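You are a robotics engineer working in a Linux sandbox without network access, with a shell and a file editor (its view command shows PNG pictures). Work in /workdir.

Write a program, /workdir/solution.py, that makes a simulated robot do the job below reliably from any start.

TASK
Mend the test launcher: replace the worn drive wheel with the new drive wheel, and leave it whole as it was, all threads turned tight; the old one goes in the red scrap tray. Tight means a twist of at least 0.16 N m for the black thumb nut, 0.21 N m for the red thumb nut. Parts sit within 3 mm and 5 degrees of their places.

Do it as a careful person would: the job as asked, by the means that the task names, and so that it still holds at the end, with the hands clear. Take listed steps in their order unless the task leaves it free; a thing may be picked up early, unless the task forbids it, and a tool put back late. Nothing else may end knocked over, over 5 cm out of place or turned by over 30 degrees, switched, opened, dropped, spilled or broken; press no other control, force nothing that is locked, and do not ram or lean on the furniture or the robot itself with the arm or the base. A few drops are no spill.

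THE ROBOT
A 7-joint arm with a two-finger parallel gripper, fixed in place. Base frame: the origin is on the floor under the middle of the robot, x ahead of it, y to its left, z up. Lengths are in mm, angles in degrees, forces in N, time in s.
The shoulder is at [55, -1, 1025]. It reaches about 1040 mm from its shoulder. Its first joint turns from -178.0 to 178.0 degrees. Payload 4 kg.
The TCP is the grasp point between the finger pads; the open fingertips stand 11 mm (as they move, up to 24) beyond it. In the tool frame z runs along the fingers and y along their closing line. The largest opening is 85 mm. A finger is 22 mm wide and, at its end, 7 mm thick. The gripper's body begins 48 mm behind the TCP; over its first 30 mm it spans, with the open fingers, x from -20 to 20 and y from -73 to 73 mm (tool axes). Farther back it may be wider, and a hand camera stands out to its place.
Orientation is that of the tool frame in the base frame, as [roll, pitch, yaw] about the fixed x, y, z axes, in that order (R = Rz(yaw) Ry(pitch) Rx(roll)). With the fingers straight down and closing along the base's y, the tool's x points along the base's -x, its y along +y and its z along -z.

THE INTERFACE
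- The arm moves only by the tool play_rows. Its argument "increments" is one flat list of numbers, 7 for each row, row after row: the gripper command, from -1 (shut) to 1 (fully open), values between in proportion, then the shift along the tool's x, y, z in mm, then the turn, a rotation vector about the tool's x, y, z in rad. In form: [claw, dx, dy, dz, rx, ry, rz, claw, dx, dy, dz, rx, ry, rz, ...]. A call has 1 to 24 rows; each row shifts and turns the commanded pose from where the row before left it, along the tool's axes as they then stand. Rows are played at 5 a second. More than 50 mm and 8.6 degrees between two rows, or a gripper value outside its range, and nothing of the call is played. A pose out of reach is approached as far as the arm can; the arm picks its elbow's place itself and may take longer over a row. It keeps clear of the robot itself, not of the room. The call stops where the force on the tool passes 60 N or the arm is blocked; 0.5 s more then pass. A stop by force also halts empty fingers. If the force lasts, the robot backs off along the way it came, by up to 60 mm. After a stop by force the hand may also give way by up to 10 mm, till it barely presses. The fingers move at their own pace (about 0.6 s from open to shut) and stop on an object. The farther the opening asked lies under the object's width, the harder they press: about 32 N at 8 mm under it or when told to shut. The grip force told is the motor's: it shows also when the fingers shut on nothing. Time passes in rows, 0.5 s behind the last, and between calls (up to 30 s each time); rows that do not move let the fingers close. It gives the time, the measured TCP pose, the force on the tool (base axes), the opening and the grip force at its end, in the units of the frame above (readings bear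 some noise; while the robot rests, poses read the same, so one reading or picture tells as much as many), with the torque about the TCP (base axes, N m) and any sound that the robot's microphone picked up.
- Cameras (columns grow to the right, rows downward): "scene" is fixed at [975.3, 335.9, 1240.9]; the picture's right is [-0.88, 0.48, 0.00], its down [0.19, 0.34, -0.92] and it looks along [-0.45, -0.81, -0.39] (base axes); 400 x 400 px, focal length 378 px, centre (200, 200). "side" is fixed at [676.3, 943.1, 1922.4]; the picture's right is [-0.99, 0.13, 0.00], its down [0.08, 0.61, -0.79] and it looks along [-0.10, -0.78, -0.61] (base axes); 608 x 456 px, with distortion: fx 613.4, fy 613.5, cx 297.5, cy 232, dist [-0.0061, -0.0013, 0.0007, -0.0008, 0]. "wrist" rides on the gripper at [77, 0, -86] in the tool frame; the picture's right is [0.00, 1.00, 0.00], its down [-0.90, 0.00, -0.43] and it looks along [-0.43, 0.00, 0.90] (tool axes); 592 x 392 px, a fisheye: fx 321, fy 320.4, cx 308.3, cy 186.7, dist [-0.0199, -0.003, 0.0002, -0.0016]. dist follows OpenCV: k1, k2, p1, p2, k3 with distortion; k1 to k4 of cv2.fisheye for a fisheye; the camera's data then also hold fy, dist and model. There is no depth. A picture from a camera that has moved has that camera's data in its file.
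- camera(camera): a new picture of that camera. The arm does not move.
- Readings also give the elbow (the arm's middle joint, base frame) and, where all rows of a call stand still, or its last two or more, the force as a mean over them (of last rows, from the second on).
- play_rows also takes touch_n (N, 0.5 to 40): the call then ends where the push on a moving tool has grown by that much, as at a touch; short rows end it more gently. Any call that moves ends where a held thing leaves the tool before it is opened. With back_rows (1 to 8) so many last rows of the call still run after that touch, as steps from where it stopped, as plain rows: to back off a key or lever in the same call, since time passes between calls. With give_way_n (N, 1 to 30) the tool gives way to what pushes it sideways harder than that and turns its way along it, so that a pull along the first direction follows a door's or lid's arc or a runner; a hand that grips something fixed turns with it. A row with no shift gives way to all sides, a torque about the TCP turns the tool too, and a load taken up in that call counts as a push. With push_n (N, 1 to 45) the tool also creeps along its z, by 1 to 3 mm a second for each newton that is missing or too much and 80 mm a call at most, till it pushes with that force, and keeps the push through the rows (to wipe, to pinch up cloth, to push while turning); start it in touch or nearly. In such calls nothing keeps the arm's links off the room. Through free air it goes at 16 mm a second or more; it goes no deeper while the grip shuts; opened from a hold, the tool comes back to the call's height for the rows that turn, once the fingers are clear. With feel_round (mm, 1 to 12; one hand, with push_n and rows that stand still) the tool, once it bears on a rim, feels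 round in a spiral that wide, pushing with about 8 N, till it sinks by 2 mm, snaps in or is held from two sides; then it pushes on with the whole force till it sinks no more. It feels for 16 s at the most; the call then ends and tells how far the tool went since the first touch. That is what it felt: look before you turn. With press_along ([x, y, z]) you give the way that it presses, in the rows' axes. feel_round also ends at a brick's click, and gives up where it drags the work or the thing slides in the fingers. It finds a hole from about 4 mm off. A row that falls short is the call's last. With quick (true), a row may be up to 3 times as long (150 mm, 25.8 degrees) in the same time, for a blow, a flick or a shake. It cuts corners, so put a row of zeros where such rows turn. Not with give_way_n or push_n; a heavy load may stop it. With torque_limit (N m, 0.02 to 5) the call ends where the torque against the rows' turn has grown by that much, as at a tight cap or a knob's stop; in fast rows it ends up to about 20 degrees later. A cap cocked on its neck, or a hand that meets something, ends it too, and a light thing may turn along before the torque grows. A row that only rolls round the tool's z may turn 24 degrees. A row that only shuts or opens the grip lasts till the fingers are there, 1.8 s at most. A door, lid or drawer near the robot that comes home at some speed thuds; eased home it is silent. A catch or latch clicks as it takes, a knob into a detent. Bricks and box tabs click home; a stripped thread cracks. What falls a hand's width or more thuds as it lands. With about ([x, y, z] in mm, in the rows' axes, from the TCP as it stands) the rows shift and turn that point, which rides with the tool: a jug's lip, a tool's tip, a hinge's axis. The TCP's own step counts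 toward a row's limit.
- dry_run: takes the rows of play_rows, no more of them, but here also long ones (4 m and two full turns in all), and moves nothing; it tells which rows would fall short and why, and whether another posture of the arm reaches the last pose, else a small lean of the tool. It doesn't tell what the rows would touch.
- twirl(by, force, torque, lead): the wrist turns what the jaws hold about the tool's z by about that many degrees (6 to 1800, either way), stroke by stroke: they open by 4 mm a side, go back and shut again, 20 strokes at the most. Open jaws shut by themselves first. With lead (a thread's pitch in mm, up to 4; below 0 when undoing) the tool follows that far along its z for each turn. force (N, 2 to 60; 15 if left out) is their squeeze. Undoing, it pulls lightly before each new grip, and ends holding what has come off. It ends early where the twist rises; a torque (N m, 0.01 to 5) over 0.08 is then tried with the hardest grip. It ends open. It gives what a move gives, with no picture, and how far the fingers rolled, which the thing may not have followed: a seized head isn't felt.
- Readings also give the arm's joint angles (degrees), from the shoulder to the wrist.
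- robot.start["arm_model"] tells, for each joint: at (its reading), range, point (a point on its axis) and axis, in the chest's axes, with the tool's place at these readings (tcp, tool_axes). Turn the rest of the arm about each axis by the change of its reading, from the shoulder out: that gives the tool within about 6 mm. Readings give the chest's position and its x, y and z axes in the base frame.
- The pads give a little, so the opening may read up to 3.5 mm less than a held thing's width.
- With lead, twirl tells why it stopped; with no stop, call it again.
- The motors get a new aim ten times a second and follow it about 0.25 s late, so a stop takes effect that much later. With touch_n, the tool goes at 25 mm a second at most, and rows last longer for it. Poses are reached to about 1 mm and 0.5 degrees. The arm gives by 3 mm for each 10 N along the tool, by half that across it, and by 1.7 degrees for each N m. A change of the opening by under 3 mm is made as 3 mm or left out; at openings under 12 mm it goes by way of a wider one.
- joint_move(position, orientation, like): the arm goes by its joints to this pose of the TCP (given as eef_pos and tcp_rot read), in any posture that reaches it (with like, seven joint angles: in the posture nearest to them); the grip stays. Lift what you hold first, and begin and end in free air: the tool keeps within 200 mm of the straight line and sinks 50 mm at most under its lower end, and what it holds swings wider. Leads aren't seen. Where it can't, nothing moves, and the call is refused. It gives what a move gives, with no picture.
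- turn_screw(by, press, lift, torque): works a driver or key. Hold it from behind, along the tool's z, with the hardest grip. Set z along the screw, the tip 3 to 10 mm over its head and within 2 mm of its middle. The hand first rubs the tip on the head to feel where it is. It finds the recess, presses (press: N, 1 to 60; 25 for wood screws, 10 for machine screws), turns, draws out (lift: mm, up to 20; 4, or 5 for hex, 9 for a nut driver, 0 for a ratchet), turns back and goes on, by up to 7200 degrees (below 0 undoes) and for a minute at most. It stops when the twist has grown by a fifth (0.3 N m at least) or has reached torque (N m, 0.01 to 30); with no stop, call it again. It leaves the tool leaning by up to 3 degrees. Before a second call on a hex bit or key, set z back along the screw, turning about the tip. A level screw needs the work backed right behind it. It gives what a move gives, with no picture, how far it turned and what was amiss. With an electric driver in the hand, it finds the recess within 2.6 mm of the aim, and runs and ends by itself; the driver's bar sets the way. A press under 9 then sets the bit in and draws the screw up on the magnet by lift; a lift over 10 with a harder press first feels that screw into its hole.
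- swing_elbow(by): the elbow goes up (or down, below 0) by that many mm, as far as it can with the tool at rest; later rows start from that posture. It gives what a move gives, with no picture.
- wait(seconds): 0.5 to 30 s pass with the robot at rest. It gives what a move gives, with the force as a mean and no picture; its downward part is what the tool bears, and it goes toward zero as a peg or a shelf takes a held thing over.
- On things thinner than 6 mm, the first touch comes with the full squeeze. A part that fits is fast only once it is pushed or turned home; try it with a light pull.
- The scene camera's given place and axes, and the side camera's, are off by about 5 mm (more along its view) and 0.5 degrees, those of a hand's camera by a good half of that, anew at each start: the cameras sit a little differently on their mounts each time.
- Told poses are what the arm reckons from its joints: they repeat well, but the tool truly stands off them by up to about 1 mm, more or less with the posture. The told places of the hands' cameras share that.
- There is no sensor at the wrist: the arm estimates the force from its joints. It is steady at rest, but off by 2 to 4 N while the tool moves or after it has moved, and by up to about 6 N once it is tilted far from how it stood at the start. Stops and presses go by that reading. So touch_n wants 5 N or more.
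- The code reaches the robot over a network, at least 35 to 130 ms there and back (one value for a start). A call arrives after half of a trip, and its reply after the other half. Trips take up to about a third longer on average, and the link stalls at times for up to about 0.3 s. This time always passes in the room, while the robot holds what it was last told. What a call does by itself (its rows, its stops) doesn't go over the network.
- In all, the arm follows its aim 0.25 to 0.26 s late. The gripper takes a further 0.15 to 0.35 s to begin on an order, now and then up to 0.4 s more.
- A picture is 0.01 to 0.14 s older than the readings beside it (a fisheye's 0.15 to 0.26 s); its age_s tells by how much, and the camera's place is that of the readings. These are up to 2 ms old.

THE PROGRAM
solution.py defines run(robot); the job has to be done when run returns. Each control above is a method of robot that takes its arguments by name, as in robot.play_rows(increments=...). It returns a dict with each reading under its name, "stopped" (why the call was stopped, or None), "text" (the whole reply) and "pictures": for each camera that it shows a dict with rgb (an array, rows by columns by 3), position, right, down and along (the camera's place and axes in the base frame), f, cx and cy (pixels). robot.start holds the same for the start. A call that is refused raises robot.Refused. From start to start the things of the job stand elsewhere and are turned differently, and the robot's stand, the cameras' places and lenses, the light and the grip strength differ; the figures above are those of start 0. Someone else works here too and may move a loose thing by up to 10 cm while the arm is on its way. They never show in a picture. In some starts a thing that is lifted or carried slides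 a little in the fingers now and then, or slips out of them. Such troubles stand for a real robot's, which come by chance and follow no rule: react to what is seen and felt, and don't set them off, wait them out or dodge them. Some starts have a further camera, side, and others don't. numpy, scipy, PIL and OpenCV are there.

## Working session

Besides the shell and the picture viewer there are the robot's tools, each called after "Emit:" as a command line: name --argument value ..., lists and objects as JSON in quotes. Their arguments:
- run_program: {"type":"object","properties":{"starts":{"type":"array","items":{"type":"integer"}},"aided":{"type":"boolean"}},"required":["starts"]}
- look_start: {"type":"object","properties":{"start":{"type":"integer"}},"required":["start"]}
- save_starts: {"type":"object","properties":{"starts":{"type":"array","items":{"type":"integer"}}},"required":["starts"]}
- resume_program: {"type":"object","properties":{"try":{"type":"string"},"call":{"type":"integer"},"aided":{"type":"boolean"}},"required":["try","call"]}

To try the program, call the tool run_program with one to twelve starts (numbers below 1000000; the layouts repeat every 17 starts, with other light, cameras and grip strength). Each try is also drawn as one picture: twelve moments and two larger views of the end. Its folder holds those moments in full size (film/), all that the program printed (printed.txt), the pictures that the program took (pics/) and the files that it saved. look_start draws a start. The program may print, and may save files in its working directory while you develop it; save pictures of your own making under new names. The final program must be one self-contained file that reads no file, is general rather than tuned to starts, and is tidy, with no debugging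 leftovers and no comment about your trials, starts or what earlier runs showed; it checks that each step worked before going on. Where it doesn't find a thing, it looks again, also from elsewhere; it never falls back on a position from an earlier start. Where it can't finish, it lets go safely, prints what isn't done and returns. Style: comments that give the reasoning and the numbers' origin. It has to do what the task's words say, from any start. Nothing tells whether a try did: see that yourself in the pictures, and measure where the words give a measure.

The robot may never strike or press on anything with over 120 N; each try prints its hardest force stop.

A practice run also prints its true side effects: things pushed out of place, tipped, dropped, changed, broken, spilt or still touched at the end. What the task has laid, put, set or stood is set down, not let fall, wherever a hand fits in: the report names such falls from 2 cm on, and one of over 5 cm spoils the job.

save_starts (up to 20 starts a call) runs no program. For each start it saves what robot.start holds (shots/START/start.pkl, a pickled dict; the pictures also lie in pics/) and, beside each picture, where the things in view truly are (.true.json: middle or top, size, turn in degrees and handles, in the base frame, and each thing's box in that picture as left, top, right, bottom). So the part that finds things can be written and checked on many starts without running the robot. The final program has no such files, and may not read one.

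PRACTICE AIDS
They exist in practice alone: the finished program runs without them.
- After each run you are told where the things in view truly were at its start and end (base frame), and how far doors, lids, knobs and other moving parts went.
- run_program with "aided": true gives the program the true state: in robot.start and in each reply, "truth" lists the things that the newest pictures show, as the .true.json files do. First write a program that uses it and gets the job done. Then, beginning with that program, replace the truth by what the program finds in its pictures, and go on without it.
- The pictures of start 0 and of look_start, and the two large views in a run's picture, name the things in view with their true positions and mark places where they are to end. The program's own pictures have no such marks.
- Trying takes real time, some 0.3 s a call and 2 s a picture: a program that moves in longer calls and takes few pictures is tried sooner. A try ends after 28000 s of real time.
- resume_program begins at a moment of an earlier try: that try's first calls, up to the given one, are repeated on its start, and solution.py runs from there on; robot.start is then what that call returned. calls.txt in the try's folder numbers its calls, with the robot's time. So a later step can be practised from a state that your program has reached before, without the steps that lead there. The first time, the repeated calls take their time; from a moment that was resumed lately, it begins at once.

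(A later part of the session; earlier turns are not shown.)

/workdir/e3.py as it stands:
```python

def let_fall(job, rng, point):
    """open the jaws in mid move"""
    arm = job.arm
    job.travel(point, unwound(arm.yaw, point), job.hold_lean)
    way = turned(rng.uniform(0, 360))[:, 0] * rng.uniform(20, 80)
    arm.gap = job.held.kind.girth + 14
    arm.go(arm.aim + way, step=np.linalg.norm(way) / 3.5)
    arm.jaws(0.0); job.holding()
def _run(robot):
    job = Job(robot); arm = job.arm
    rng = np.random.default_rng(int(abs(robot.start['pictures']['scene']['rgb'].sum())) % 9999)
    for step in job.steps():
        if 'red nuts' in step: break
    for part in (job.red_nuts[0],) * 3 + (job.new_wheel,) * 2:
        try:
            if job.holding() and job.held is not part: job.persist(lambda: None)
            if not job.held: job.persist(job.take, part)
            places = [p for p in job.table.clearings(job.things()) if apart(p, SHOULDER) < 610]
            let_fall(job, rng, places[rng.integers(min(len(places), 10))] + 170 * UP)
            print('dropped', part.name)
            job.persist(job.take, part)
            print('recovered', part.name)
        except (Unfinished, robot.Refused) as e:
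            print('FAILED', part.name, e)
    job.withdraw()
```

```bash
cd /workdir && ls && wc -l p1.py p2.py dev.py e3.py
```

```text
base.py
cam.py
cs.py
data.py
dev.py
e1.py
e2.py
e3.py
e4.py
ev.sh
lib.py
ls_starts.py
mk.sh
mont.py
p1.py
p2.py
pics
rep.sh
runpic.py
runs
sh.sh
shots
solution.py
start0
t1.py
tp.py
tp10.py
tp11.py
tp12.py
tp13.py
tp14.py
tp2.py
tp3.py
tp4.py
tp5.py
tp6.py
tp7.py
tp8.py
tp9.py
tq1.py
tq2.py
tq3.py
tq4.py
v
  375 p1.py
 1012 p2.py
   51 dev.py
   26 e3.py
 1464 total
```

```bash
cd /workdir && cat p1.py
```

```text
"""Mend the test launcher: swap its worn drive wheel for the new one.

The red nuts, the guard and the worn wheel's black nut come off and wait on the
table. The worn wheel is set down in the scrap tray, the new one goes onto its
shaft, and the other parts go back on in reverse order and are turned tight.

Lengths are in mm, angles in degrees, places in the base frame. The parts' sizes
were measured on the parts; every place is found anew with the cameras.
"""
import contextlib
import copy
import itertools
from dataclasses import dataclass, replace

import cv2
import numpy as np
from scipy.optimize import least_squares
from scipy.spatial.transform import Rotation

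UP = np.array([0.0, 0.0, 1.0])


class Unfinished(Exception):
    """The job cannot go on."""


class Setback(Unfinished):
    """A step went wrong in a way that a fresh look and a fresh grip may cure."""


def turned(yaw):
    return Rotation.from_euler("z", yaw, degrees=True).as_matrix()


def wrap(angle, period=360.0):
    return (angle + period / 2) % period - period / 2


def apart(a, b):
    """Distance in plan."""
    return np.linalg.norm(np.asarray(a)[..., :2] - np.asarray(b)[..., :2], axis=-1)


def at_level(point, level):
    return np.array([point[0], point[1], level], float)


def plan_grid(middle, reach, cell):
    steps = np.arange(-int(reach / cell), int(reach / cell) + 1) * cell
    x, y = np.meshgrid(steps, steps)
    return np.dstack([x, y, 0 * x]) + middle


# ------------------------------------------------------------------ the parts

@dataclass(frozen=True)
class Shape:
    """A level, rounded rectangle, placed from the middle of a part's top face."""
    length: float
    width: float
    corner: float = 0.0
    along: float = 0.0
    rise: float = 0.0
    arched: bool = False  # the back of a lying cylinder: it falls away to both sides

    @property
    def size(self):
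        return max(self.length, self.width)

    def distance(self, points):
        """Distance in plan from the outline, below 0 inside."""
        a = np.abs(points[..., 0] - self.along) - self.length / 2 + self.corner
        b = np.abs(points[..., 1]) - self.width / 2 + self.corner
        outside = np.hypot(np.maximum(a, 0), np.maximum(b, 0))
        return outside + np.minimum(np.maximum(a, b), 0) - self.corner

    def outline(self):
        """Points along the outline and the outward direction at each."""
        half = np.array([self.length, self.width, 0]) / 2 - [self.corner, self.corner, 0]
        points, normals = [], []
        if self.corner:
            normals = [turned(a)[:, 0] for a in np.arange(5, 360, 10)]
            points = [np.sign(n) * half + self.corner * n for n in normals]
        for axis, side in itertools.product((0, 1), (-1, 1)):
            normal, count = side * np.eye(3)[axis], int(half[1 - axis] / 2)
            for k in (np.arange(count) + 0.5) * 2 / max(count, 1) - 1:
                points.append(normal * (half + self.corner) + k * half * np.eye(3)[1 - axis])
                normals.append(normal)
        points, radius = np.array(points) + [self.along, 0, self.rise], self.width / 2
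        if self.arched:
            points[:, 2] += np.sqrt(np.maximum(radius**2 - points[:, 1]**2, 0)) - radius
        return points, np.array(normals)


def disc(diameter, along=0.0, rise=0.0):
    return Shape(diameter, diameter, diameter / 2, along, rise)


@dataclass(frozen=True)
class Kind:
    colour: str
    face: Shape          # the top face
    marks: tuple         # bores, hub or handle: outlines of other colours on it
    height: float        # from the foot to the top face
    girth: float = 0.0   # width between the fingers
    gape: float = 0.0    # opening on the way in
    bite: float = 0.0    # how far the fingertips reach below the top face
    waist: float = 0.0   # from the foot to the middle of a round body
    threaded: bool = False

    @property
    def round(self):
        return self.face.length == self.face.width

    @property
    def pinned(self):
        """Its look on the launcher, where the studs fill the guard's holes."""
        return replace(self, marks=self.marks[:1])

    @property
    def crown(self):
        """How far the part stands above its top face."""
        return max([0.0] + [mark.rise for mark in self.marks])


# The launcher: x runs along it from its middle, heights count from the table.
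STUD_X, SHAFT_X = 100.0, 41.0
STUD_TOP, SHAFT_TOP = 129.0, 97.0
WHEEL_TOP, BLACK_NUT_TOP, GUARD_TOP, RED_NUT_TOP = 85.0, 100.0, 116.0, 131.0
DECK = Kind(None, Shape(230, 110), (), 55.0)
TABS = Kind(None, Shape(274, 24), (), 5.0)
POST = Kind(None, disc(14), (), STUD_TOP)
SHAFT = Kind(None, disc(12), (), SHAFT_TOP)
PITCH = 1.25  # M8, right-handed
THREAD = 7.8  # a loose nut rests this far above its seat: 6.0 to 6.4 turns

# The bites leave the fingertips 3 to 5 mm above what the part stands on.
RED_NUT = Kind("red", disc(29.6), (disc(8.6),), 15.0, 29.6, 46.0, 12.0, 10.0, threaded=True)
BLACK_NUT = replace(RED_NUT, colour="black")
COLLAR, COLLAR_HEIGHT = 16.5, 5.0  # a nut stands on a collar with a brass face
WHEEL = Kind("orange", disc(58), (disc(36),), 22.0, 58.0, 76.0, 16.5, 11.0)
WORN_WHEEL = replace(WHEEL, colour="brown")
GUARD = Kind("yellow", Shape(228, 42),
             (Shape(49, 13, rise=16.0), disc(9.4, -STUD_X), disc(9.4, STUD_X)),
             8.0, 14.0, 40.0, -3.0)
TRAY = Kind("red", Shape(130, 100, 11), (), 30.0)
TRAY_WALL, TRAY_FLOOR = 5.0, 4.0
# The guard as it looks while the red nuts hold it down: the launcher's signature.
CLOSED_GUARD = Kind("yellow", GUARD.face,
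                    (GUARD.marks[0], disc(29.6, -STUD_X, 15.0), disc(29.6, STUD_X, 15.0)), 8.0)


def lies(kind):
    """The ways that a part may come to rest. A quarter turn leads from each to the next."""
    if not kind.round:
        return [kind]
    body, radius = kind.height - COLLAR_HEIGHT * kind.threaded, kind.girth / 2
    on_edge = replace(kind, face=Shape(body, kind.girth, arched=True), marks=(),
                      height=kind.girth, bite=radius + 7, waist=radius)
    if not kind.threaded:
        return [on_edge, kind]
    collar_up = tuple(replace(mark, rise=COLLAR_HEIGHT) for mark in (disc(COLLAR), *kind.marks))
    collar_back = Shape(COLLAR_HEIGHT, COLLAR, 0, -kind.height / 2, COLLAR / 2 - radius, arched=True)
    return [replace(kind, marks=collar_up, height=body, bite=body - 3, waist=body / 2),
            replace(on_edge, marks=(collar_back,)), kind]


@dataclass(eq=False)
class Part:
    name: str
    kind: Kind              # as it lies now
    top: np.ndarray = None  # middle of the top face; None while it is not known
    yaw: float = 0.0

    def __post_init__(self):
        self.upright = self.kind

    def distance(self, points, shape=None):
        return (shape or self.kind.face).distance((points - self.top) @ turned(self.yaw))

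    def hull(self, margin=0.0):
        """Points round the part's top and foot, and across its underside."""
        points, normals = self.kind.face.outline()
        rim, foot = points * [1, 1, 0] + margin * normals, self.kind.height * UP
        return self.top + np.vstack([rim, rim - foot, rim / 2 - foot]) @ turned(self.yaw).T


# --------------------------------------------------------------------- seeing

TABLE_GREEN = np.float32([0.365, 0.45, 0.39])  # in a picture that shows the steel hubs grey


@dataclass
class Sighting:
    top: np.ndarray
    yaw: float
    edges: float   # how clearly the weakest of its outlines shows, 0 to 1
    colour: float  # share of the face that has the right colour

    @property
    def sure(self):
        """Good colour makes up for faint edges (black in shade), and the reverse (glare)."""
        return self.edges > 0.22 and self.edges + self.colour / 2 > 0.66


class View:
    """A picture with its camera. mount corrects the camera's told place and axes."""

    def __init__(self, picture, mount=np.zeros(6)):
        self.picture = picture
        self.focal = np.array([picture["f"], picture.get("fy", picture["f"])], float)
        self.middle = np.array([picture["cx"], picture["cy"]], float)
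        self.dist = np.array(picture.get("dist", np.zeros(4)), float)
        self.remount(mount)
        rgb = cv2.GaussianBlur(np.asarray(picture["rgb"], np.float32) / 255, (0, 0), 0.7)
        # The root lifts the shadows, where a black nut's bore would else hardly show.
        self.lab = cv2.cvtColor(rgb**0.6, cv2.COLOR_RGB2Lab)
        # The table's green is the same everywhere, so it tells this picture's cast and exposure.
        table = rgb[self.classify(rgb)["green"] > 0]
        self.colours = self.classify(rgb * TABLE_GREEN / np.median(table, axis=0) if len(table) > 2000 else rgb)
        self.open = np.ones(rgb.shape[:2], np.float32)

    @staticmethod
    def classify(rgb):
        """Masks by hue and saturation, which shade and exposure change least."""
        hue, sat, value = cv2.split(cv2.cvtColor(rgb, cv2.COLOR_RGB2HSV))
        hue = wrap(hue - 120) + 120
        # Near black, grain makes up hue and saturation. So the dull green of the table is told
        # from a shaded black nut by its excess of green: about 0.11 against 0.01.
        excess = rgb @ np.float32([-1, 2, -1]) / (rgb.sum(axis=2) + 0.08)
        masks = {
            "red": (hue > -20) & (hue < 13) & (sat > 0.28),
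            "orange": (hue > 13) & (hue < 35) & (sat > 0.55),
            "brown": (hue > 5) & (hue < 40) & (sat > 0.15) & (sat < 0.55),
            "yellow": (hue > 35) & (hue < 60) & (sat > 0.4),
            "green": (hue > 85) & (hue < 178) & (excess > 0.045),
            "black": (excess < 0.06) & (sat * value < 0.13 * value + 0.012) & (value < 0.42),
        }
        return {name: mask.astype(np.float32) for name, mask in masks.items()}

    def remount(self, mount):
        told = np.array([self.picture[k] for k in ("right", "down", "along")], float).T
        self.origin = np.array(self.picture["position"], float) + told @ mount[:3]
        self.axes = told @ Rotation.from_rotvec(mount[3:]).as_matrix()

    def project(self, points):
        q = (np.asarray(points, float) - self.origin) @ self.axes
        off, k = np.hypot(q[..., 0], q[..., 1]) + 1e-9, self.dist
        # Past 1.3 rad off the axis nothing is in a picture, and the lens models fold back.
        t = np.minimum(np.arctan2(off, q[..., 2]), 1.3)
        if self.picture.get("model") == "fisheye":
            radius = t * (1 + k[0] * t**2 + k[1] * t**4 + k[2] * t**6 + k[3] * t**8)
        else:
            t = np.minimum(np.tan(t), 1.2)
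            radius = t * (1 + k[0] * t**2 + k[1] * t**4)
        return self.middle + self.focal * q[..., :2] * (radius / off)[..., None]

    def sample(self, image, points):
        """The image at a two-dimensional array of points; 0 outside the picture."""
        return cv2.remap(image, self.project(points).astype(np.float32), None, cv2.INTER_LINEAR)

    def less(self, bodies):
        """The same view, with these convex bodies and what they hide left out."""
        view = copy.copy(self)
        view.open = self.open.copy()
        for points in bodies:
            hull = cv2.convexHull(np.round(self.project(points)).astype(np.int32))
            cv2.fillConvexPoly(view.open, hull, 0.0)
            cv2.polylines(view.open, [hull], True, 0.0, 3)
        return view

    def search(self, kind, near, reach, most=4):
        """Rough matches at near's level, best first, as (score, top, yaw).

        The score is how much more of the kind's colour lies on its face than in a
        band round it. Both must be half in view at least.
        """
        cell, band = min(kind.face.size / 12, 6.0), min(kind.face.size / 4, 14.0)
        half = np.hypot(kind.face.length, kind.face.width) / 2 + band
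        ground = plan_grid(near, reach + half, cell)
        seen = self.sample(self.open, ground)
        tinted = self.sample(self.colours[kind.colour], ground) * seen

        def share(region):
            kernel = region.astype(np.float32) / region.sum()
            in_view = cv2.filter2D(seen, -1, kernel)
            return np.where(in_view > 0.5, cv2.filter2D(tinted, -1, kernel) / (in_view + 1e-6), np.nan)

        scores, yaws = [], [0.0] if kind.round else np.arange(0.0, 180.0, 6.0)
        for yaw in yaws:
            local = plan_grid(np.zeros(3), half, cell) @ turned(yaw)
            edge = kind.face.distance(local)
            face = np.all([edge < 0] + [mark.distance(local) > 0 for mark in kind.marks], axis=0)
            scores.append(np.nan_to_num(share(face) - share((edge > 0) & (edge < band))))
        score, found = np.max(scores, axis=0) * (apart(ground, near) <= reach), []
        while len(found) < most and score.max() > 0.25:
            i, j = np.unravel_index(score.argmax(), score.shape)
            found.append((score[i, j], ground[i, j], yaws[np.argmax([s[i, j] for s in scores])]))
            score[apart(ground, ground[i, j]) < 0.6 * kind.face.width] = 0
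        return found

    def edges(self, kind, tops, axes, gap):
        """How clearly each outline of the kind shows, for each of many poses.

        Colours are compared gap mm to both sides of the outline, less their change
        along it. The measure levels off, so that one harsh shadow cannot outweigh
        a whole faint rim. Outlines that are mostly hidden give nan.
        """
        strengths = []
        for shape in (kind.face, *kind.marks):
            points, normals = (np.einsum("kij,nj->kni", axes, a) for a in shape.outline())
            points = points + tops[:, None]
            across, along = (
                np.linalg.norm(self.sample(self.lab, points + gap * way)
                               - self.sample(self.lab, points - gap * way), axis=-1)
                for way in (normals, np.cross(axes[:, None, :, 2], normals)))
            step = np.maximum(across - along, 0)
            seen = self.sample(self.open, points + gap * normals)
            mean = (seen * step / (step + 8)).sum(1) / (seen.sum(1) + 1e-6)
            strengths.append(np.where(seen.mean(1) > 0.25, mean, np.nan))
        return np.array(strengths)

    def fit(self, kind, top, yaw=0.0, span=6.0, depth=0.0):
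        """Move the kind's outlines onto the picture's edges, on ever finer grids.

        span is how far off top may be in plan, depth how far along the line of sight.
        """
        pixel = np.linalg.norm(top - self.origin) / self.focal[0]
        sight = (top - self.origin) / abs(top[2] - self.origin[2])
        lever = np.radians(kind.face.size / 2)
        step = span / 4
        for wide in (4, 2, 1, 1, 1, 1):
            line, few = np.arange(-wide, wide + 1) * step, np.arange(-1, 2) * step
            x, y, z, spin = np.array(list(itertools.product(
                line, line, few * 3 * depth / span if depth else [0.0],
                [0.0] if kind.round else few * 1.5 / lever))).T
            tops = top + np.c_[x, y, 0 * x] + z[:, None] * sight
            axes = Rotation.from_euler("z", (yaw + spin)[:, None], degrees=True).as_matrix()
            strengths = self.edges(kind, tops, axes, max(0.8 * step, 1.2 * pixel))
            best = np.argmax(np.nansum(strengths, axis=0))
            top, yaw, step = tops[best], yaw + spin[best], step * 0.55
        clear = strengths[:, best]
        weakest = 0.0 if np.isnan(clear[0]) else np.nanmin(clear)
        return Sighting(top, yaw, weakest, self.tint(kind, top, yaw))

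    def share(self, colour, top, yaw, local):
        """How many of these points about a part, as far as they are in view, have the colour."""
        points = (top + local @ turned(yaw).T)[None]
        seen = self.sample(self.open, points)
        return (self.sample(self.colours[colour], points) * seen).sum() / (seen.sum() + 1e-6)

    def tint(self, kind, top, yaw=0.0):
        local = plan_grid(np.zeros(3), kind.face.size / 2, kind.face.width / 20)
        face = np.all([kind.face.distance(local) < -1]
                      + [mark.distance(local) > 1 for mark in kind.marks], axis=0)
        return self.share(kind.colour, top, yaw, local[face])

    def table_round(self, kind, top, yaw):
        """How much of what surrounds a part is bare table."""
        points, normals = kind.face.outline()
        return self.share("green", top, yaw, points + 7 * normals - kind.height / 2 * UP)

    def find(self, kind, near, reach):
        """The best sure sighting of a kind of part at near's level, if there is one."""
        fits = [self.fit(kind, top, yaw + turn, 8.0) for _, top, yaw in self.search(kind, near, reach, 2)
                for turn in ((0, 180) if kind.face.arched else (0,))]
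        return max((seen for seen in fits if seen.sure), key=lambda seen: seen.edges, default=None)

    def launchers(self, levels):
        """Rough matches of the closed guard at any of these levels, best first."""
        found = []
        for level in levels:
            ahead = self.axes[:, 2] * (level - self.origin[2]) / self.axes[2, 2]
            found += self.search(CLOSED_GUARD, self.origin + ahead, 500.0, 2)
        return sorted(found, key=lambda match: -match[0])
```

```bash
cd /workdir && sed -n 1,480p p2.py
```

```text
# -------------------------------------------------------------------- the arm

SHOULDER = np.array([60.0, 0.0, 1025.0])  # on the first joint's axis (arm_model)
UPPER_ARM, FOREARM = 420.8, 314.3         # from joint to joint (arm_model)
CAMERA = np.array([77.0, 0.0, -86.0])     # in the tool frame
WRIST_BACK = 309.5   # from the TCP to the wrist's bending joint (arm_model)
WRIST_REACH = 727.0  # the stretched arm's 735 mm, less a margin
WRIST_BEND = 110.0   # that joint's 117 degrees, less a margin
SWING = 135.0        # the yaw keeps this near to the arm's bearing: clear of the last joint's stops
LOOK_DOWN = 25.0     # the lean at which the hand camera looks straight down
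STROKE = 180.0       # in rows of 12 degrees: faster rolls set the elbow swinging
TIPPING = (-40.0, 50.0)  # the leans of a quarter turn; at either the hand stays 15 mm over the table


def tool_axes(yaw, lean=0.0):
    """Fingers down, the camera toward yaw; lean tips the fingers toward the camera's side."""
    return turned(yaw) @ Rotation.from_euler("XY", [180, lean], degrees=True).as_matrix()


def bearing(point):
    return np.degrees(np.arctan2(point[1] - SHOULDER[1], point[0] - SHOULDER[0]))


def resting(yaw):
    """A place along yaw, as high and as near to the robot as the hand is at rest."""
    return at_level(SHOULDER + 400 * turned(yaw)[:, 0], 1110)


def unwound(yaw, point):
    """The same yaw, within half a turn of the arm's bearing at the point."""
    return bearing(point) + wrap(yaw - bearing(point))


def joints(point, axes):
    """For a pose of the tool: the elbow at its highest, the wrist, and the wrist's bend and roll."""
    wrist = point - WRIST_BACK * axes[:, 2]
    span = np.linalg.norm(wrist - SHOULDER)
    out = (wrist - SHOULDER) / span
    up = (UP - out[2] * out) / np.sqrt(1 - out[2]**2)
    along = np.clip((UPPER_ARM**2 - FOREARM**2 + span**2) / (2 * span), 0, UPPER_ARM)
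    elbow = SHOULDER + along * out + np.sqrt(UPPER_ARM**2 - along**2) * up
    x, y, z = (wrist - elbow) @ axes
    return elbow, wrist, *np.degrees(np.arctan2([np.hypot(x, y), y], [z, x]))


def highest(point, axes):
    """The point, or the highest one under it that the TCP reaches; far down if there is none."""
    spare = WRIST_REACH**2 - apart(point - WRIST_BACK * axes[:, 2], SHOULDER)**2
    level = SHOULDER[2] + np.sqrt(spare) + WRIST_BACK * axes[2, 2] if spare > 0 else 0.0
    point = at_level(point, min(point[2], level))
    while point[2] > 0 and joints(point, axes)[2] > WRIST_BEND:
        point = point - 10 * UP
    return point


def fingertip(opening):
    """How far the tips stand beyond the TCP: 11 mm open, 24 shut, on links of 57.5 mm."""
    return np.sqrt(57.5**2 - (opening / 2 - 5.5)**2) - 33.0


def tipping_hold(before, after):
    """Where a part's middle goes in the jaws for a quarter turn from one lie to the next.

    At both leans the fingers' lowest corner is to stay 2 mm over the table. That fixes
    the place along two lines at right angles.
    """
    hold = np.zeros(3)
    for lean, kind in zip(TIPPING, (before, after)):
        down = -tool_axes(0, lean)[2]
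        corner = np.array([11 * np.sign(down[0]), 0, fingertip(kind.girth)])
        hold += (corner @ down + 2 - min(kind.waist, 15)) * down
    return hold


def strokes_for(travel):
    """How many whole strokes it takes to move a nut this far along its thread."""
    return int(max(travel, 0) / PITCH * 360 / STROKE)


def prism(x_from, x_to, section):
    """Points about 6 mm apart on the sides of a prism along the tool's x."""
    section = np.array(section, float)
    ring = np.vstack([np.linspace(a, b, int(np.linalg.norm(b - a) / 6) + 2)
                      for a, b in zip(section, np.roll(section, 1, axis=0))])
    return np.array([(x, *yz) for x in np.linspace(x_from, x_to, int((x_to - x_from) / 6) + 2) for yz in ring])


def fingers(opening):
    """Pads, knuckles, links and palm in the tool frame, traced in the hand camera's picture."""
    y, z = opening / 2, fingertip(opening)
    half = [prism(-11, 11, [(y, z), (y + 7, z), (y + 13, z - 35), (y, z - 38)]),
            prism(-14, 14, [(y + 2, z - 35), (y + 14, z - 33), (y + 32, z - 47), (y + 32, z - 57), (y + 2, z - 53)]),
            prism(-20, 20, [(y + 1, z - 41), (y + 14, z - 41), (20, -77), (6, -77)]),
            prism(-12, 12, [(y + 19, z - 51), (y + 32, z - 47), (73, -72), (60, -90), (30, -80)])]
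    palm = prism(-33, 33, [(-40, -72), (40, -72), (40, -100), (-40, -100)])
    return half + [body * [1, -1, 1] for body in half] + [palm]


def hand(opening):
    """Points on the whole hand: fingers, camera, plug box, the arm's own camera and the wrist."""
    boxes = ((33, 102, 25, -74, -115), (-68, -33, 24, -76, -118), (33, 82, 48, -130, -160), (-44, 44, 44, -100, -360))
    bodies = [prism(x_from, x_to, [(-y, near), (y, near), (y, far), (-y, far)]) for x_from, x_to, y, near, far in boxes]
    return np.vstack(fingers(opening) + bodies[:-1] + [bodies[-1][::5]])


class Arm:
    """Turns places into rows. Rows count from the commanded pose, so that is kept here."""

    def __init__(self, robot):
        self.robot = robot
        self.reading = robot.start
        self.gap = 85.0  # the opening asked for
        self.resume()

    @property
    def tcp(self):
        return np.array(self.reading["eef_pos"], float)

    @property
    def axes(self):
        return Rotation.from_euler("xyz", self.reading["tcp_rot"], degrees=True).as_matrix()

    @property
    def opening(self):
        return self.reading["opening"]

    def resume(self):
        """After a stop the robot goes on from the measured pose."""
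        self.aim, self.aim_axes = self.tcp, self.axes
        self.yaw = unwound(np.degrees(np.arctan2(self.axes[0, 1], -self.axes[1, 1])), self.aim)
        self.lean = np.degrees(np.arcsin(self.axes[2, 0]))

    def row(self, shift=(0, 0, 0), turn=(0, 0, 0)):
        """The next row. The robot takes shifts in tenths of a millimetre, so the aim does too."""
        shift, turn = np.round(shift, 1), np.round(turn, 4)
        self.aim = self.aim + self.aim_axes @ shift
        self.aim_axes = self.aim_axes @ Rotation.from_rotvec(turn).as_matrix()
        return [self.gap / 42.5 - 1, *shift, *turn]

    def rows_to(self, point, yaw, lean, step=40.0):
        """The rows of a straight move, within the 50 mm and 8.6 degrees that a row may have."""
        count = 1 + int(max(np.linalg.norm(point - self.aim) / step,
                            np.hypot(yaw - self.yaw, lean - self.lean) / 7.5))
        poses = np.linspace([*self.aim, self.yaw, self.lean], [*point, yaw, lean], count + 1)[1:]
        self.yaw, self.lean = yaw, lean
        return [self.row((pose[:3] - self.aim) @ self.aim_axes,
                         Rotation.from_matrix(self.aim_axes.T @ tool_axes(*pose[3:])).as_rotvec())
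                for pose in poses]

    def play(self, rows, **options):
        """Play rows; tell why they were stopped, if they were."""
        for first in range(0, len(rows), 24):
            numbers = [float(number) for row in rows[first:first + 24] for number in row]
            self.reading = self.robot.play_rows(increments=numbers, **options)
            if self.reading["stopped"] or "out of reach" in self.reading["text"]:
                self.resume()
                return self.reading["stopped"] or "the arm fell short"
        return None

    def run(self, rows, **options):
        """Play rows that should meet nothing."""
        stopped = self.play(rows, **options)
        if stopped:
            raise Setback(stopped)

    def go(self, point, step=34.0, **options):
        """A straight move that may be stopped."""
        return self.play(self.rows_to(point, self.yaw, self.lean, step), **options)

    def move(self, point, yaw=None, lean=None, step=34.0, **options):
        """A straight move that should meet nothing."""
        self.run(self.rows_to(point, self.yaw if yaw is None else yaw, self.lean if lean is None else lean, step), **options)

    def centre(self, point):
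        """Work off the millimetre by which friction in the joints leaves the tool off its aim."""
        for _ in range(4):
            miss = point - self.tcp
            if apart(point, self.tcp) < 0.3 and abs(miss[2]) < 0.7:
                return
            self.move(self.aim + 0.7 * miss)

    def feel_down(self, level):
        """Go down at 10 mm/s; tell whether something stopped the tool above that level."""
        return self.go(at_level(self.aim, level), step=2.0, touch_n=7) is not None

    def jaws(self, gap):
        self.gap = gap
        self.play([self.row()])

    def stroke(self, way, let_go=True):
        """Grip a nut and turn it, following its thread (way 1 tightens); open and turn back."""
        roll = np.array([0, 0, way * np.radians(STROKE) / 15])
        leads = np.diff(np.round(np.linspace(0, way * PITCH * STROKE / 360, 16), 1))
        self.gap, self.yaw = 0.0, self.yaw - way * STROKE
        # Well above the noise of the torque reading, and below where the pads slip.
        stopped = self.play([self.row()] + [self.row((0, 0, lead), roll) for lead in leads],
                            **({"torque_limit": 0.45} if way > 0 else {}))
        if stopped or not let_go:
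            return stopped
        self.gap, self.yaw = 42.0, self.yaw + way * STROKE
        return self.play([self.row()] + [self.row(turn=-roll) for _ in leads])

    def lift_elbow(self):
        """The elbow drifts aside as the hand turns, toward walls and things; bring it back up."""
        if np.linalg.norm(joints(self.tcp, self.axes)[0] - self.reading["elbow"]) > 130:
            self.reading = self.robot.swing_elbow(by=200)

    def twirl(self, **options):
        self.reading = self.robot.twirl(**options)
        self.gap = self.opening
        self.resume()
        return self.reading["stopped"] or ""

    def swing_to(self, yaw, lean):
        """By the joints into the plain posture, elbow up and no joint twisted, facing along yaw."""
        self.reading = self.robot.joint_move(
            position=resting(yaw).tolist(), like=[float(yaw), 20, 0, 70, 0, 60, 0],
            orientation=Rotation.from_matrix(tool_axes(yaw, lean)).as_euler("xyz", degrees=True).tolist())
        self.resume()

    def picture(self):
        # A picture is up to 0.26 s old, so the arm first stands still for longer than that.
        self.play([self.row()] * 2)
        return self.robot.camera(camera="wrist")["pictures"]["wrist"]


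# ------------------------------------------------------------------ the table

class Table:
    """A plan of the table: where it has been seen bare, and how high the rest may stand."""

    CELL = 4.0
    TALLEST = 280.0  # a little over the leaflets that stand on it

    def __init__(self, middle):
        self.points = plan_grid(middle, 560.0, self.CELL)
        self.bare = np.zeros(self.points.shape[:2], bool)
        self.bounds = None  # round the seen table and the robot; beyond them walls may stand

    @property
    def level(self):
        return self.points[0, 0, 2]

    def note(self, view, things):
        """Take in what a view from above shows between the known things."""
        steep = apart(self.points, view.origin) < 1.4 * (view.origin[2] - self.level)
        seen = steep & (view.sample(view.less([thing.hull(3.0) for thing in things]).open, self.points) > 0.99)
        self.bare[seen] = view.sample(view.colours["green"], self.points)[seen] > 0.5
        self.bounds = cv2.convexHull(np.float32([SHOULDER, *self.points[self.room(self.bare) > 10]])[:, :2].copy())

    def strain(self, point, axes):
        """0 for an easy pose; 1 near a joint's stop or a dead straight wrist; 3 near a wall."""
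        _, wrist, bend, roll = joints(point, axes)
        # The wrist is 45 mm in radius.
        if self.bounds is not None and cv2.pointPolygonTest(self.bounds, tuple(wrist[:2]), True) < 45:
            return 3
        return int(np.linalg.norm(wrist - SHOULDER) < 280 or bend < 15 or abs(roll) > 150)

    def room(self, mask):
        """For each cell, the distance to the nearest one outside the mask."""
        return cv2.distanceTransform(mask.astype(np.uint8), cv2.DIST_L2, 5) * self.CELL

    def covered(self, things, margin):
        return np.any([thing.distance(self.points) < margin for thing in things], axis=0)

    def tops(self, things, margin=0.0):
        """The levels of the known things, each widened by the margin."""
        tops = np.full(self.bare.shape, self.level)
        for thing in things:
            for shape in (thing.kind.face, *thing.kind.marks):
                edge, top = thing.distance(self.points, shape), thing.top[2] + shape.rise
                if thing.kind is TRAY:
                    top = np.where(edge < -TRAY_WALL - margin, self.level, top)
                tops = np.where(edge < margin, np.maximum(tops, top), tops)
        return tops

    def heights(self, things, margin, slope, aside=()):
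        """Levels to stay above. What is neither bare nor known rises at slope from its edge."""
        unknown = ~self.bare & ~self.covered([*things, *aside], 14.0)
        unknown = cv2.morphologyEx(unknown.astype(np.uint8), cv2.MORPH_OPEN, np.ones((3, 3), np.uint8))
        depth = self.room(unknown) - self.room(unknown == 0) + margin
        return np.maximum(self.tops(things, margin), self.level + np.minimum(slope * depth, self.TALLEST))

    def at(self, plan, points):
        cells = np.round((points - self.points[0, 0])[..., :2] / self.CELL).astype(int)
        cells = np.clip(cells, 0, len(plan) - 1)
        return plan[cells[..., 1], cells[..., 0]]

    def clearings(self, things):
        """The roomiest places on the table, 35 mm apart or more."""
        room, places = self.room(self.bare & ~self.covered(things, 0.0)), []
        room[apart(self.points, SHOULDER) > 680] = 0
        while len(places) < 60 and room.max() > 35:
            places.append(self.points.reshape(-1, 3)[room.argmax()])
            room[apart(self.points, places[-1]) < 35] = 0
        return places

    def spot(self, part, things):
        """A place for the part: bare all round, near by and well within reach."""
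        room = self.room(self.bare & ~self.covered(things, 0.0))
        half = (part.kind.face.length - part.kind.face.width / 2) / 2 * (not part.kind.round)
        spare = np.min([self.at(room, self.points + x * turned(part.yaw)[:, 0])
                        for x in np.linspace(-half, half, 9)], axis=0) - part.kind.face.width / 2
        # With 45 mm to spare the open fingers fit on any side; 15 mm will do on some.
        reach = apart(self.points, SHOULDER)
        cost = apart(self.points, part.top) + 0.5 * reach + 12 * np.maximum(45 - spare, 0)
        cost[(spare < 15) | (reach < 330) | (reach > 670)] = np.inf
        if np.isinf(cost.min()):
            raise Setback("no bare place on the table")
        return self.points.reshape(-1, 3)[cost.argmin()] + part.kind.height * UP


# -------------------------------------------------------------------- the job

# Places to look from: along and across the launcher, and the camera's turn from facing it.
LOOKOUTS = ((170, -30, 0), (-170, -30, 0), (0, -30, 0),
            (-170, -60, -60), (0, 60, 0), (170, -60, 60), (0, -120, 0))
HOVER = 45.0   # over a grip: the camera sees the whole part, and near enough for 0.3 mm
TIGHT = 0.4    # N m: twice what is asked, for the reading is only good to 0.1
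ATTEMPTS = 8


class Job:
    def __init__(self, robot):
        self.robot = robot
        self.arm = Arm(robot)
        self.mount = np.zeros(6)
        self.table = None
        self.middle, self.yaw = None, 0.0  # the launcher's foot; its x runs along yaw
        self.frame = []                    # its fixed bodies
        self.seats = {}                    # where each of its parts belongs
        self.held = None
        self.hold, self.hold_yaw, self.hold_lean = None, 0.0, 0.0  # how it lies in the jaws
        self.regripped = set()             # parts taken anew because they looked askew
        self.guard = Part("guard", GUARD)
        self.red_nuts = [Part("red nut", RED_NUT) for _ in range(2)]
        self.black_nuts = [Part("black nut", BLACK_NUT) for _ in range(2)]
        self.wheels = [Part("wheel", WHEEL) for _ in range(2)]
        self.new_wheel = Part("new wheel", WHEEL)
        self.tray = Part("scrap tray", TRAY)

    # ---- what is known

    def on_launcher(self, x, y, height):
        return self.middle + turned(self.yaw) @ [x, y, height]

    def place_launcher(self, middle, yaw):
        """Lay out the whole launcher. Its y is made to point away from the robot."""
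        self.middle, ahead = middle, bearing(middle) - 90
        self.yaw = ahead + wrap(yaw - ahead, 180)
        self.seats = {self.guard: self.on_launcher(0, 0, GUARD_TOP)}
        bodies = [(DECK, 0), (TABS, 0)]
        for i, side in enumerate((-1, 1)):
            self.seats[self.red_nuts[i]] = self.on_launcher(side * STUD_X, 0, RED_NUT_TOP)
            self.seats[self.black_nuts[i]] = self.on_launcher(side * SHAFT_X, 0, BLACK_NUT_TOP)
            self.seats[self.wheels[i]] = self.on_launcher(side * SHAFT_X, 0, WHEEL_TOP)
            bodies += [(POST, side * STUD_X), (SHAFT, side * SHAFT_X)]
        self.frame = [Part("launcher", kind, self.on_launcher(x, 0, kind.height), self.yaw) for kind, x in bodies]
        for part, seat in self.seats.items():
            part.top, part.yaw = seat, self.yaw
        self.table = Table(middle)

    def things(self, but=None):
        """All that stands at a known place."""
        parts = [self.guard, *self.red_nuts, *self.black_nuts, *self.wheels, self.new_wheel, self.tray]
        return self.frame + [p for p in parts if p.top is not None and p not in (but, self.held)]

    def on_pin(self, part):
        return part in self.seats and apart(part.top, self.seats[part]) < 3 and part.top[2] > self.seats[part][2] - 3

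    def perch(self, part):
        """The level of a part's top, were it to stand on the end of its pin."""
        return self.table.level + (STUD_TOP if part.upright in (GUARD, RED_NUT) else SHAFT_TOP) + part.upright.height

    def holding(self):
        """Whether a part is in the jaws. One that has slipped out is marked as lost."""
        if self.held and self.arm.opening < self.held.kind.girth - 6:
            self.held.top, self.held = None, None
        return self.held is not None

    def check_hold(self):
        if not self.holding():
            raise Setback("the part slipped out")

    def carried(self):
        """The held part, where the hand now has it."""
        return Part(self.held.name, self.held.kind,
                    self.arm.tcp + self.arm.axes @ self.hold, self.arm.yaw + self.hold_yaw)

    # ---- looking

    def look(self, at_held=False):
        """A picture from the hand, less the fingers and, unless it is the subject, what they hold."""
        view = View(self.arm.picture(), self.mount)
        view = view.less([self.arm.tcp + body @ self.arm.axes.T for body in fingers(self.arm.opening)])
        if self.table and not at_held:
            view = view.less([self.carried().hull(3.0)] if self.held else [])
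            self.table.note(view, self.things())
        return view

    def look_from(self, x, y, turn):
        """Look down from above all that stands on the table."""
        self.travel(self.on_launcher(x, y, Table.TALLEST + 25), self.yaw + 90 - turn, LOOK_DOWN)
        return self.look()

    def find_launcher(self):
        """The fixed cameras give its bearing; the hand camera finds it from above."""
        usual = 750.0 + GUARD_TOP  # a bench's usual height is enough for a bearing
        matches = [match for name, picture in self.robot.start["pictures"].items() if name != "wrist"
                   for match in View(picture).launchers([usual])]
        ahead = bearing(max(matches, key=lambda match: match[0])[1] if matches else self.arm.tcp)
        for aside, lean in ((0, 40), (25, 40), (-25, 40), (0, 25), (50, 50)):
            self.arm.swing_to(ahead + aside, lean)
            view = self.look()
            for _, top, yaw in view.launchers(usual + np.arange(-120, 121, 30))[:4]:
                seen = view.fit(CLOSED_GUARD, top, yaw, span=10, depth=20)
                if seen.sure:
                    return self.place_launcher(seen.top - GUARD_TOP * UP, seen.yaw)
        raise Unfinished("the launcher is not to be seen")

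    def touch(self, top, doubt):
        """Feel with the shut fingertips for the level of a nut's top."""
        self.arm.jaws(0.0)
        tips = fingertip(0.0)
        self.arm.move(top + (tips + doubt) * UP, lean=0.0)
        touched = self.arm.feel_down(top[2] + tips - doubt)
        level = self.arm.tcp[2] - tips
        self.arm.move(self.arm.aim + 20 * UP)
        self.arm.jaws(85.0)
        if not touched:
            raise Setback("the fingertips met no nut")
        return level

    def measure_launcher(self):
        """Place the launcher to half a millimetre, and learn how the hand camera truly sits.

        A touch gives the level. Each red nut is then seen from three sides: the camera's
        error turns with the hand while the nut stays, so the two can be told apart.
        """
        overviews = [self.look_from(*lookout) for lookout in LOOKOUTS[:3]]
        seen = overviews[-1].fit(CLOSED_GUARD, self.guard.top, self.yaw, span=12, depth=20)
        if not seen.sure:
            raise Setback("the launcher is not where it seemed")
        self.place_launcher(seen.top - GUARD_TOP * UP, seen.yaw)
        studs = [nut.top for nut in self.red_nuts]
        self.travel(studs[0] + 90 * UP, self.yaw + 90, 0.0)
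        level = self.touch(studs[0], 22.0)

        views = list(overviews)
        for stud, turns in zip(studs, ((0, -90, 90), (90, -90, 0))):
            for turn in turns:
                self.arm.move(at_level(stud, level + HOVER), bearing(stud) + turn, 0.0)
                views.append(self.look())
        sightings = []
        for view, (i, stud) in itertools.product(views, enumerate(studs)):
            if apart(stud, view.origin) < 0.8 * (view.origin[2] - level):
                seen = view.fit(RED_NUT, at_level(stud, level), span=12)
                sightings += [(view, i, view.project(seen.top))] * bool(seen.sure)

        def misses(guess):
            # Weighted by what is to be expected: 0.5 px, and 3 mm and 0.3 degrees for the mount.
            pixels = []
            for view, i, pixel in sightings:
                view.remount(guess[:6])
                pixels += list(view.project(at_level(guess[6 + 2 * i:], level)) - pixel)
            return np.r_[np.array(pixels) / 0.5, guess[:3] / 3, guess[3:6] / 0.005]

        best = least_squares(misses, np.r_[np.zeros(6), studs[0][:2], studs[1][:2]],
                             loss="soft_l1", x_scale=[1] * 3 + [0.003] * 3 + [1] * 4).x
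        span = best[8:] - best[6:8]
        if len(sightings) < 7 or abs(np.linalg.norm(span) - 2 * STUD_X) > 2:
            raise Setback("the views of the red nuts disagree")
        self.mount = best[:6]
        self.place_launcher(at_level(best[6:8] + span / 2, level - RED_NUT_TOP),
                            np.degrees(np.arctan2(span[1], span[0])))
        for view in views:
            view.remount(self.mount)
        for view in overviews:
```

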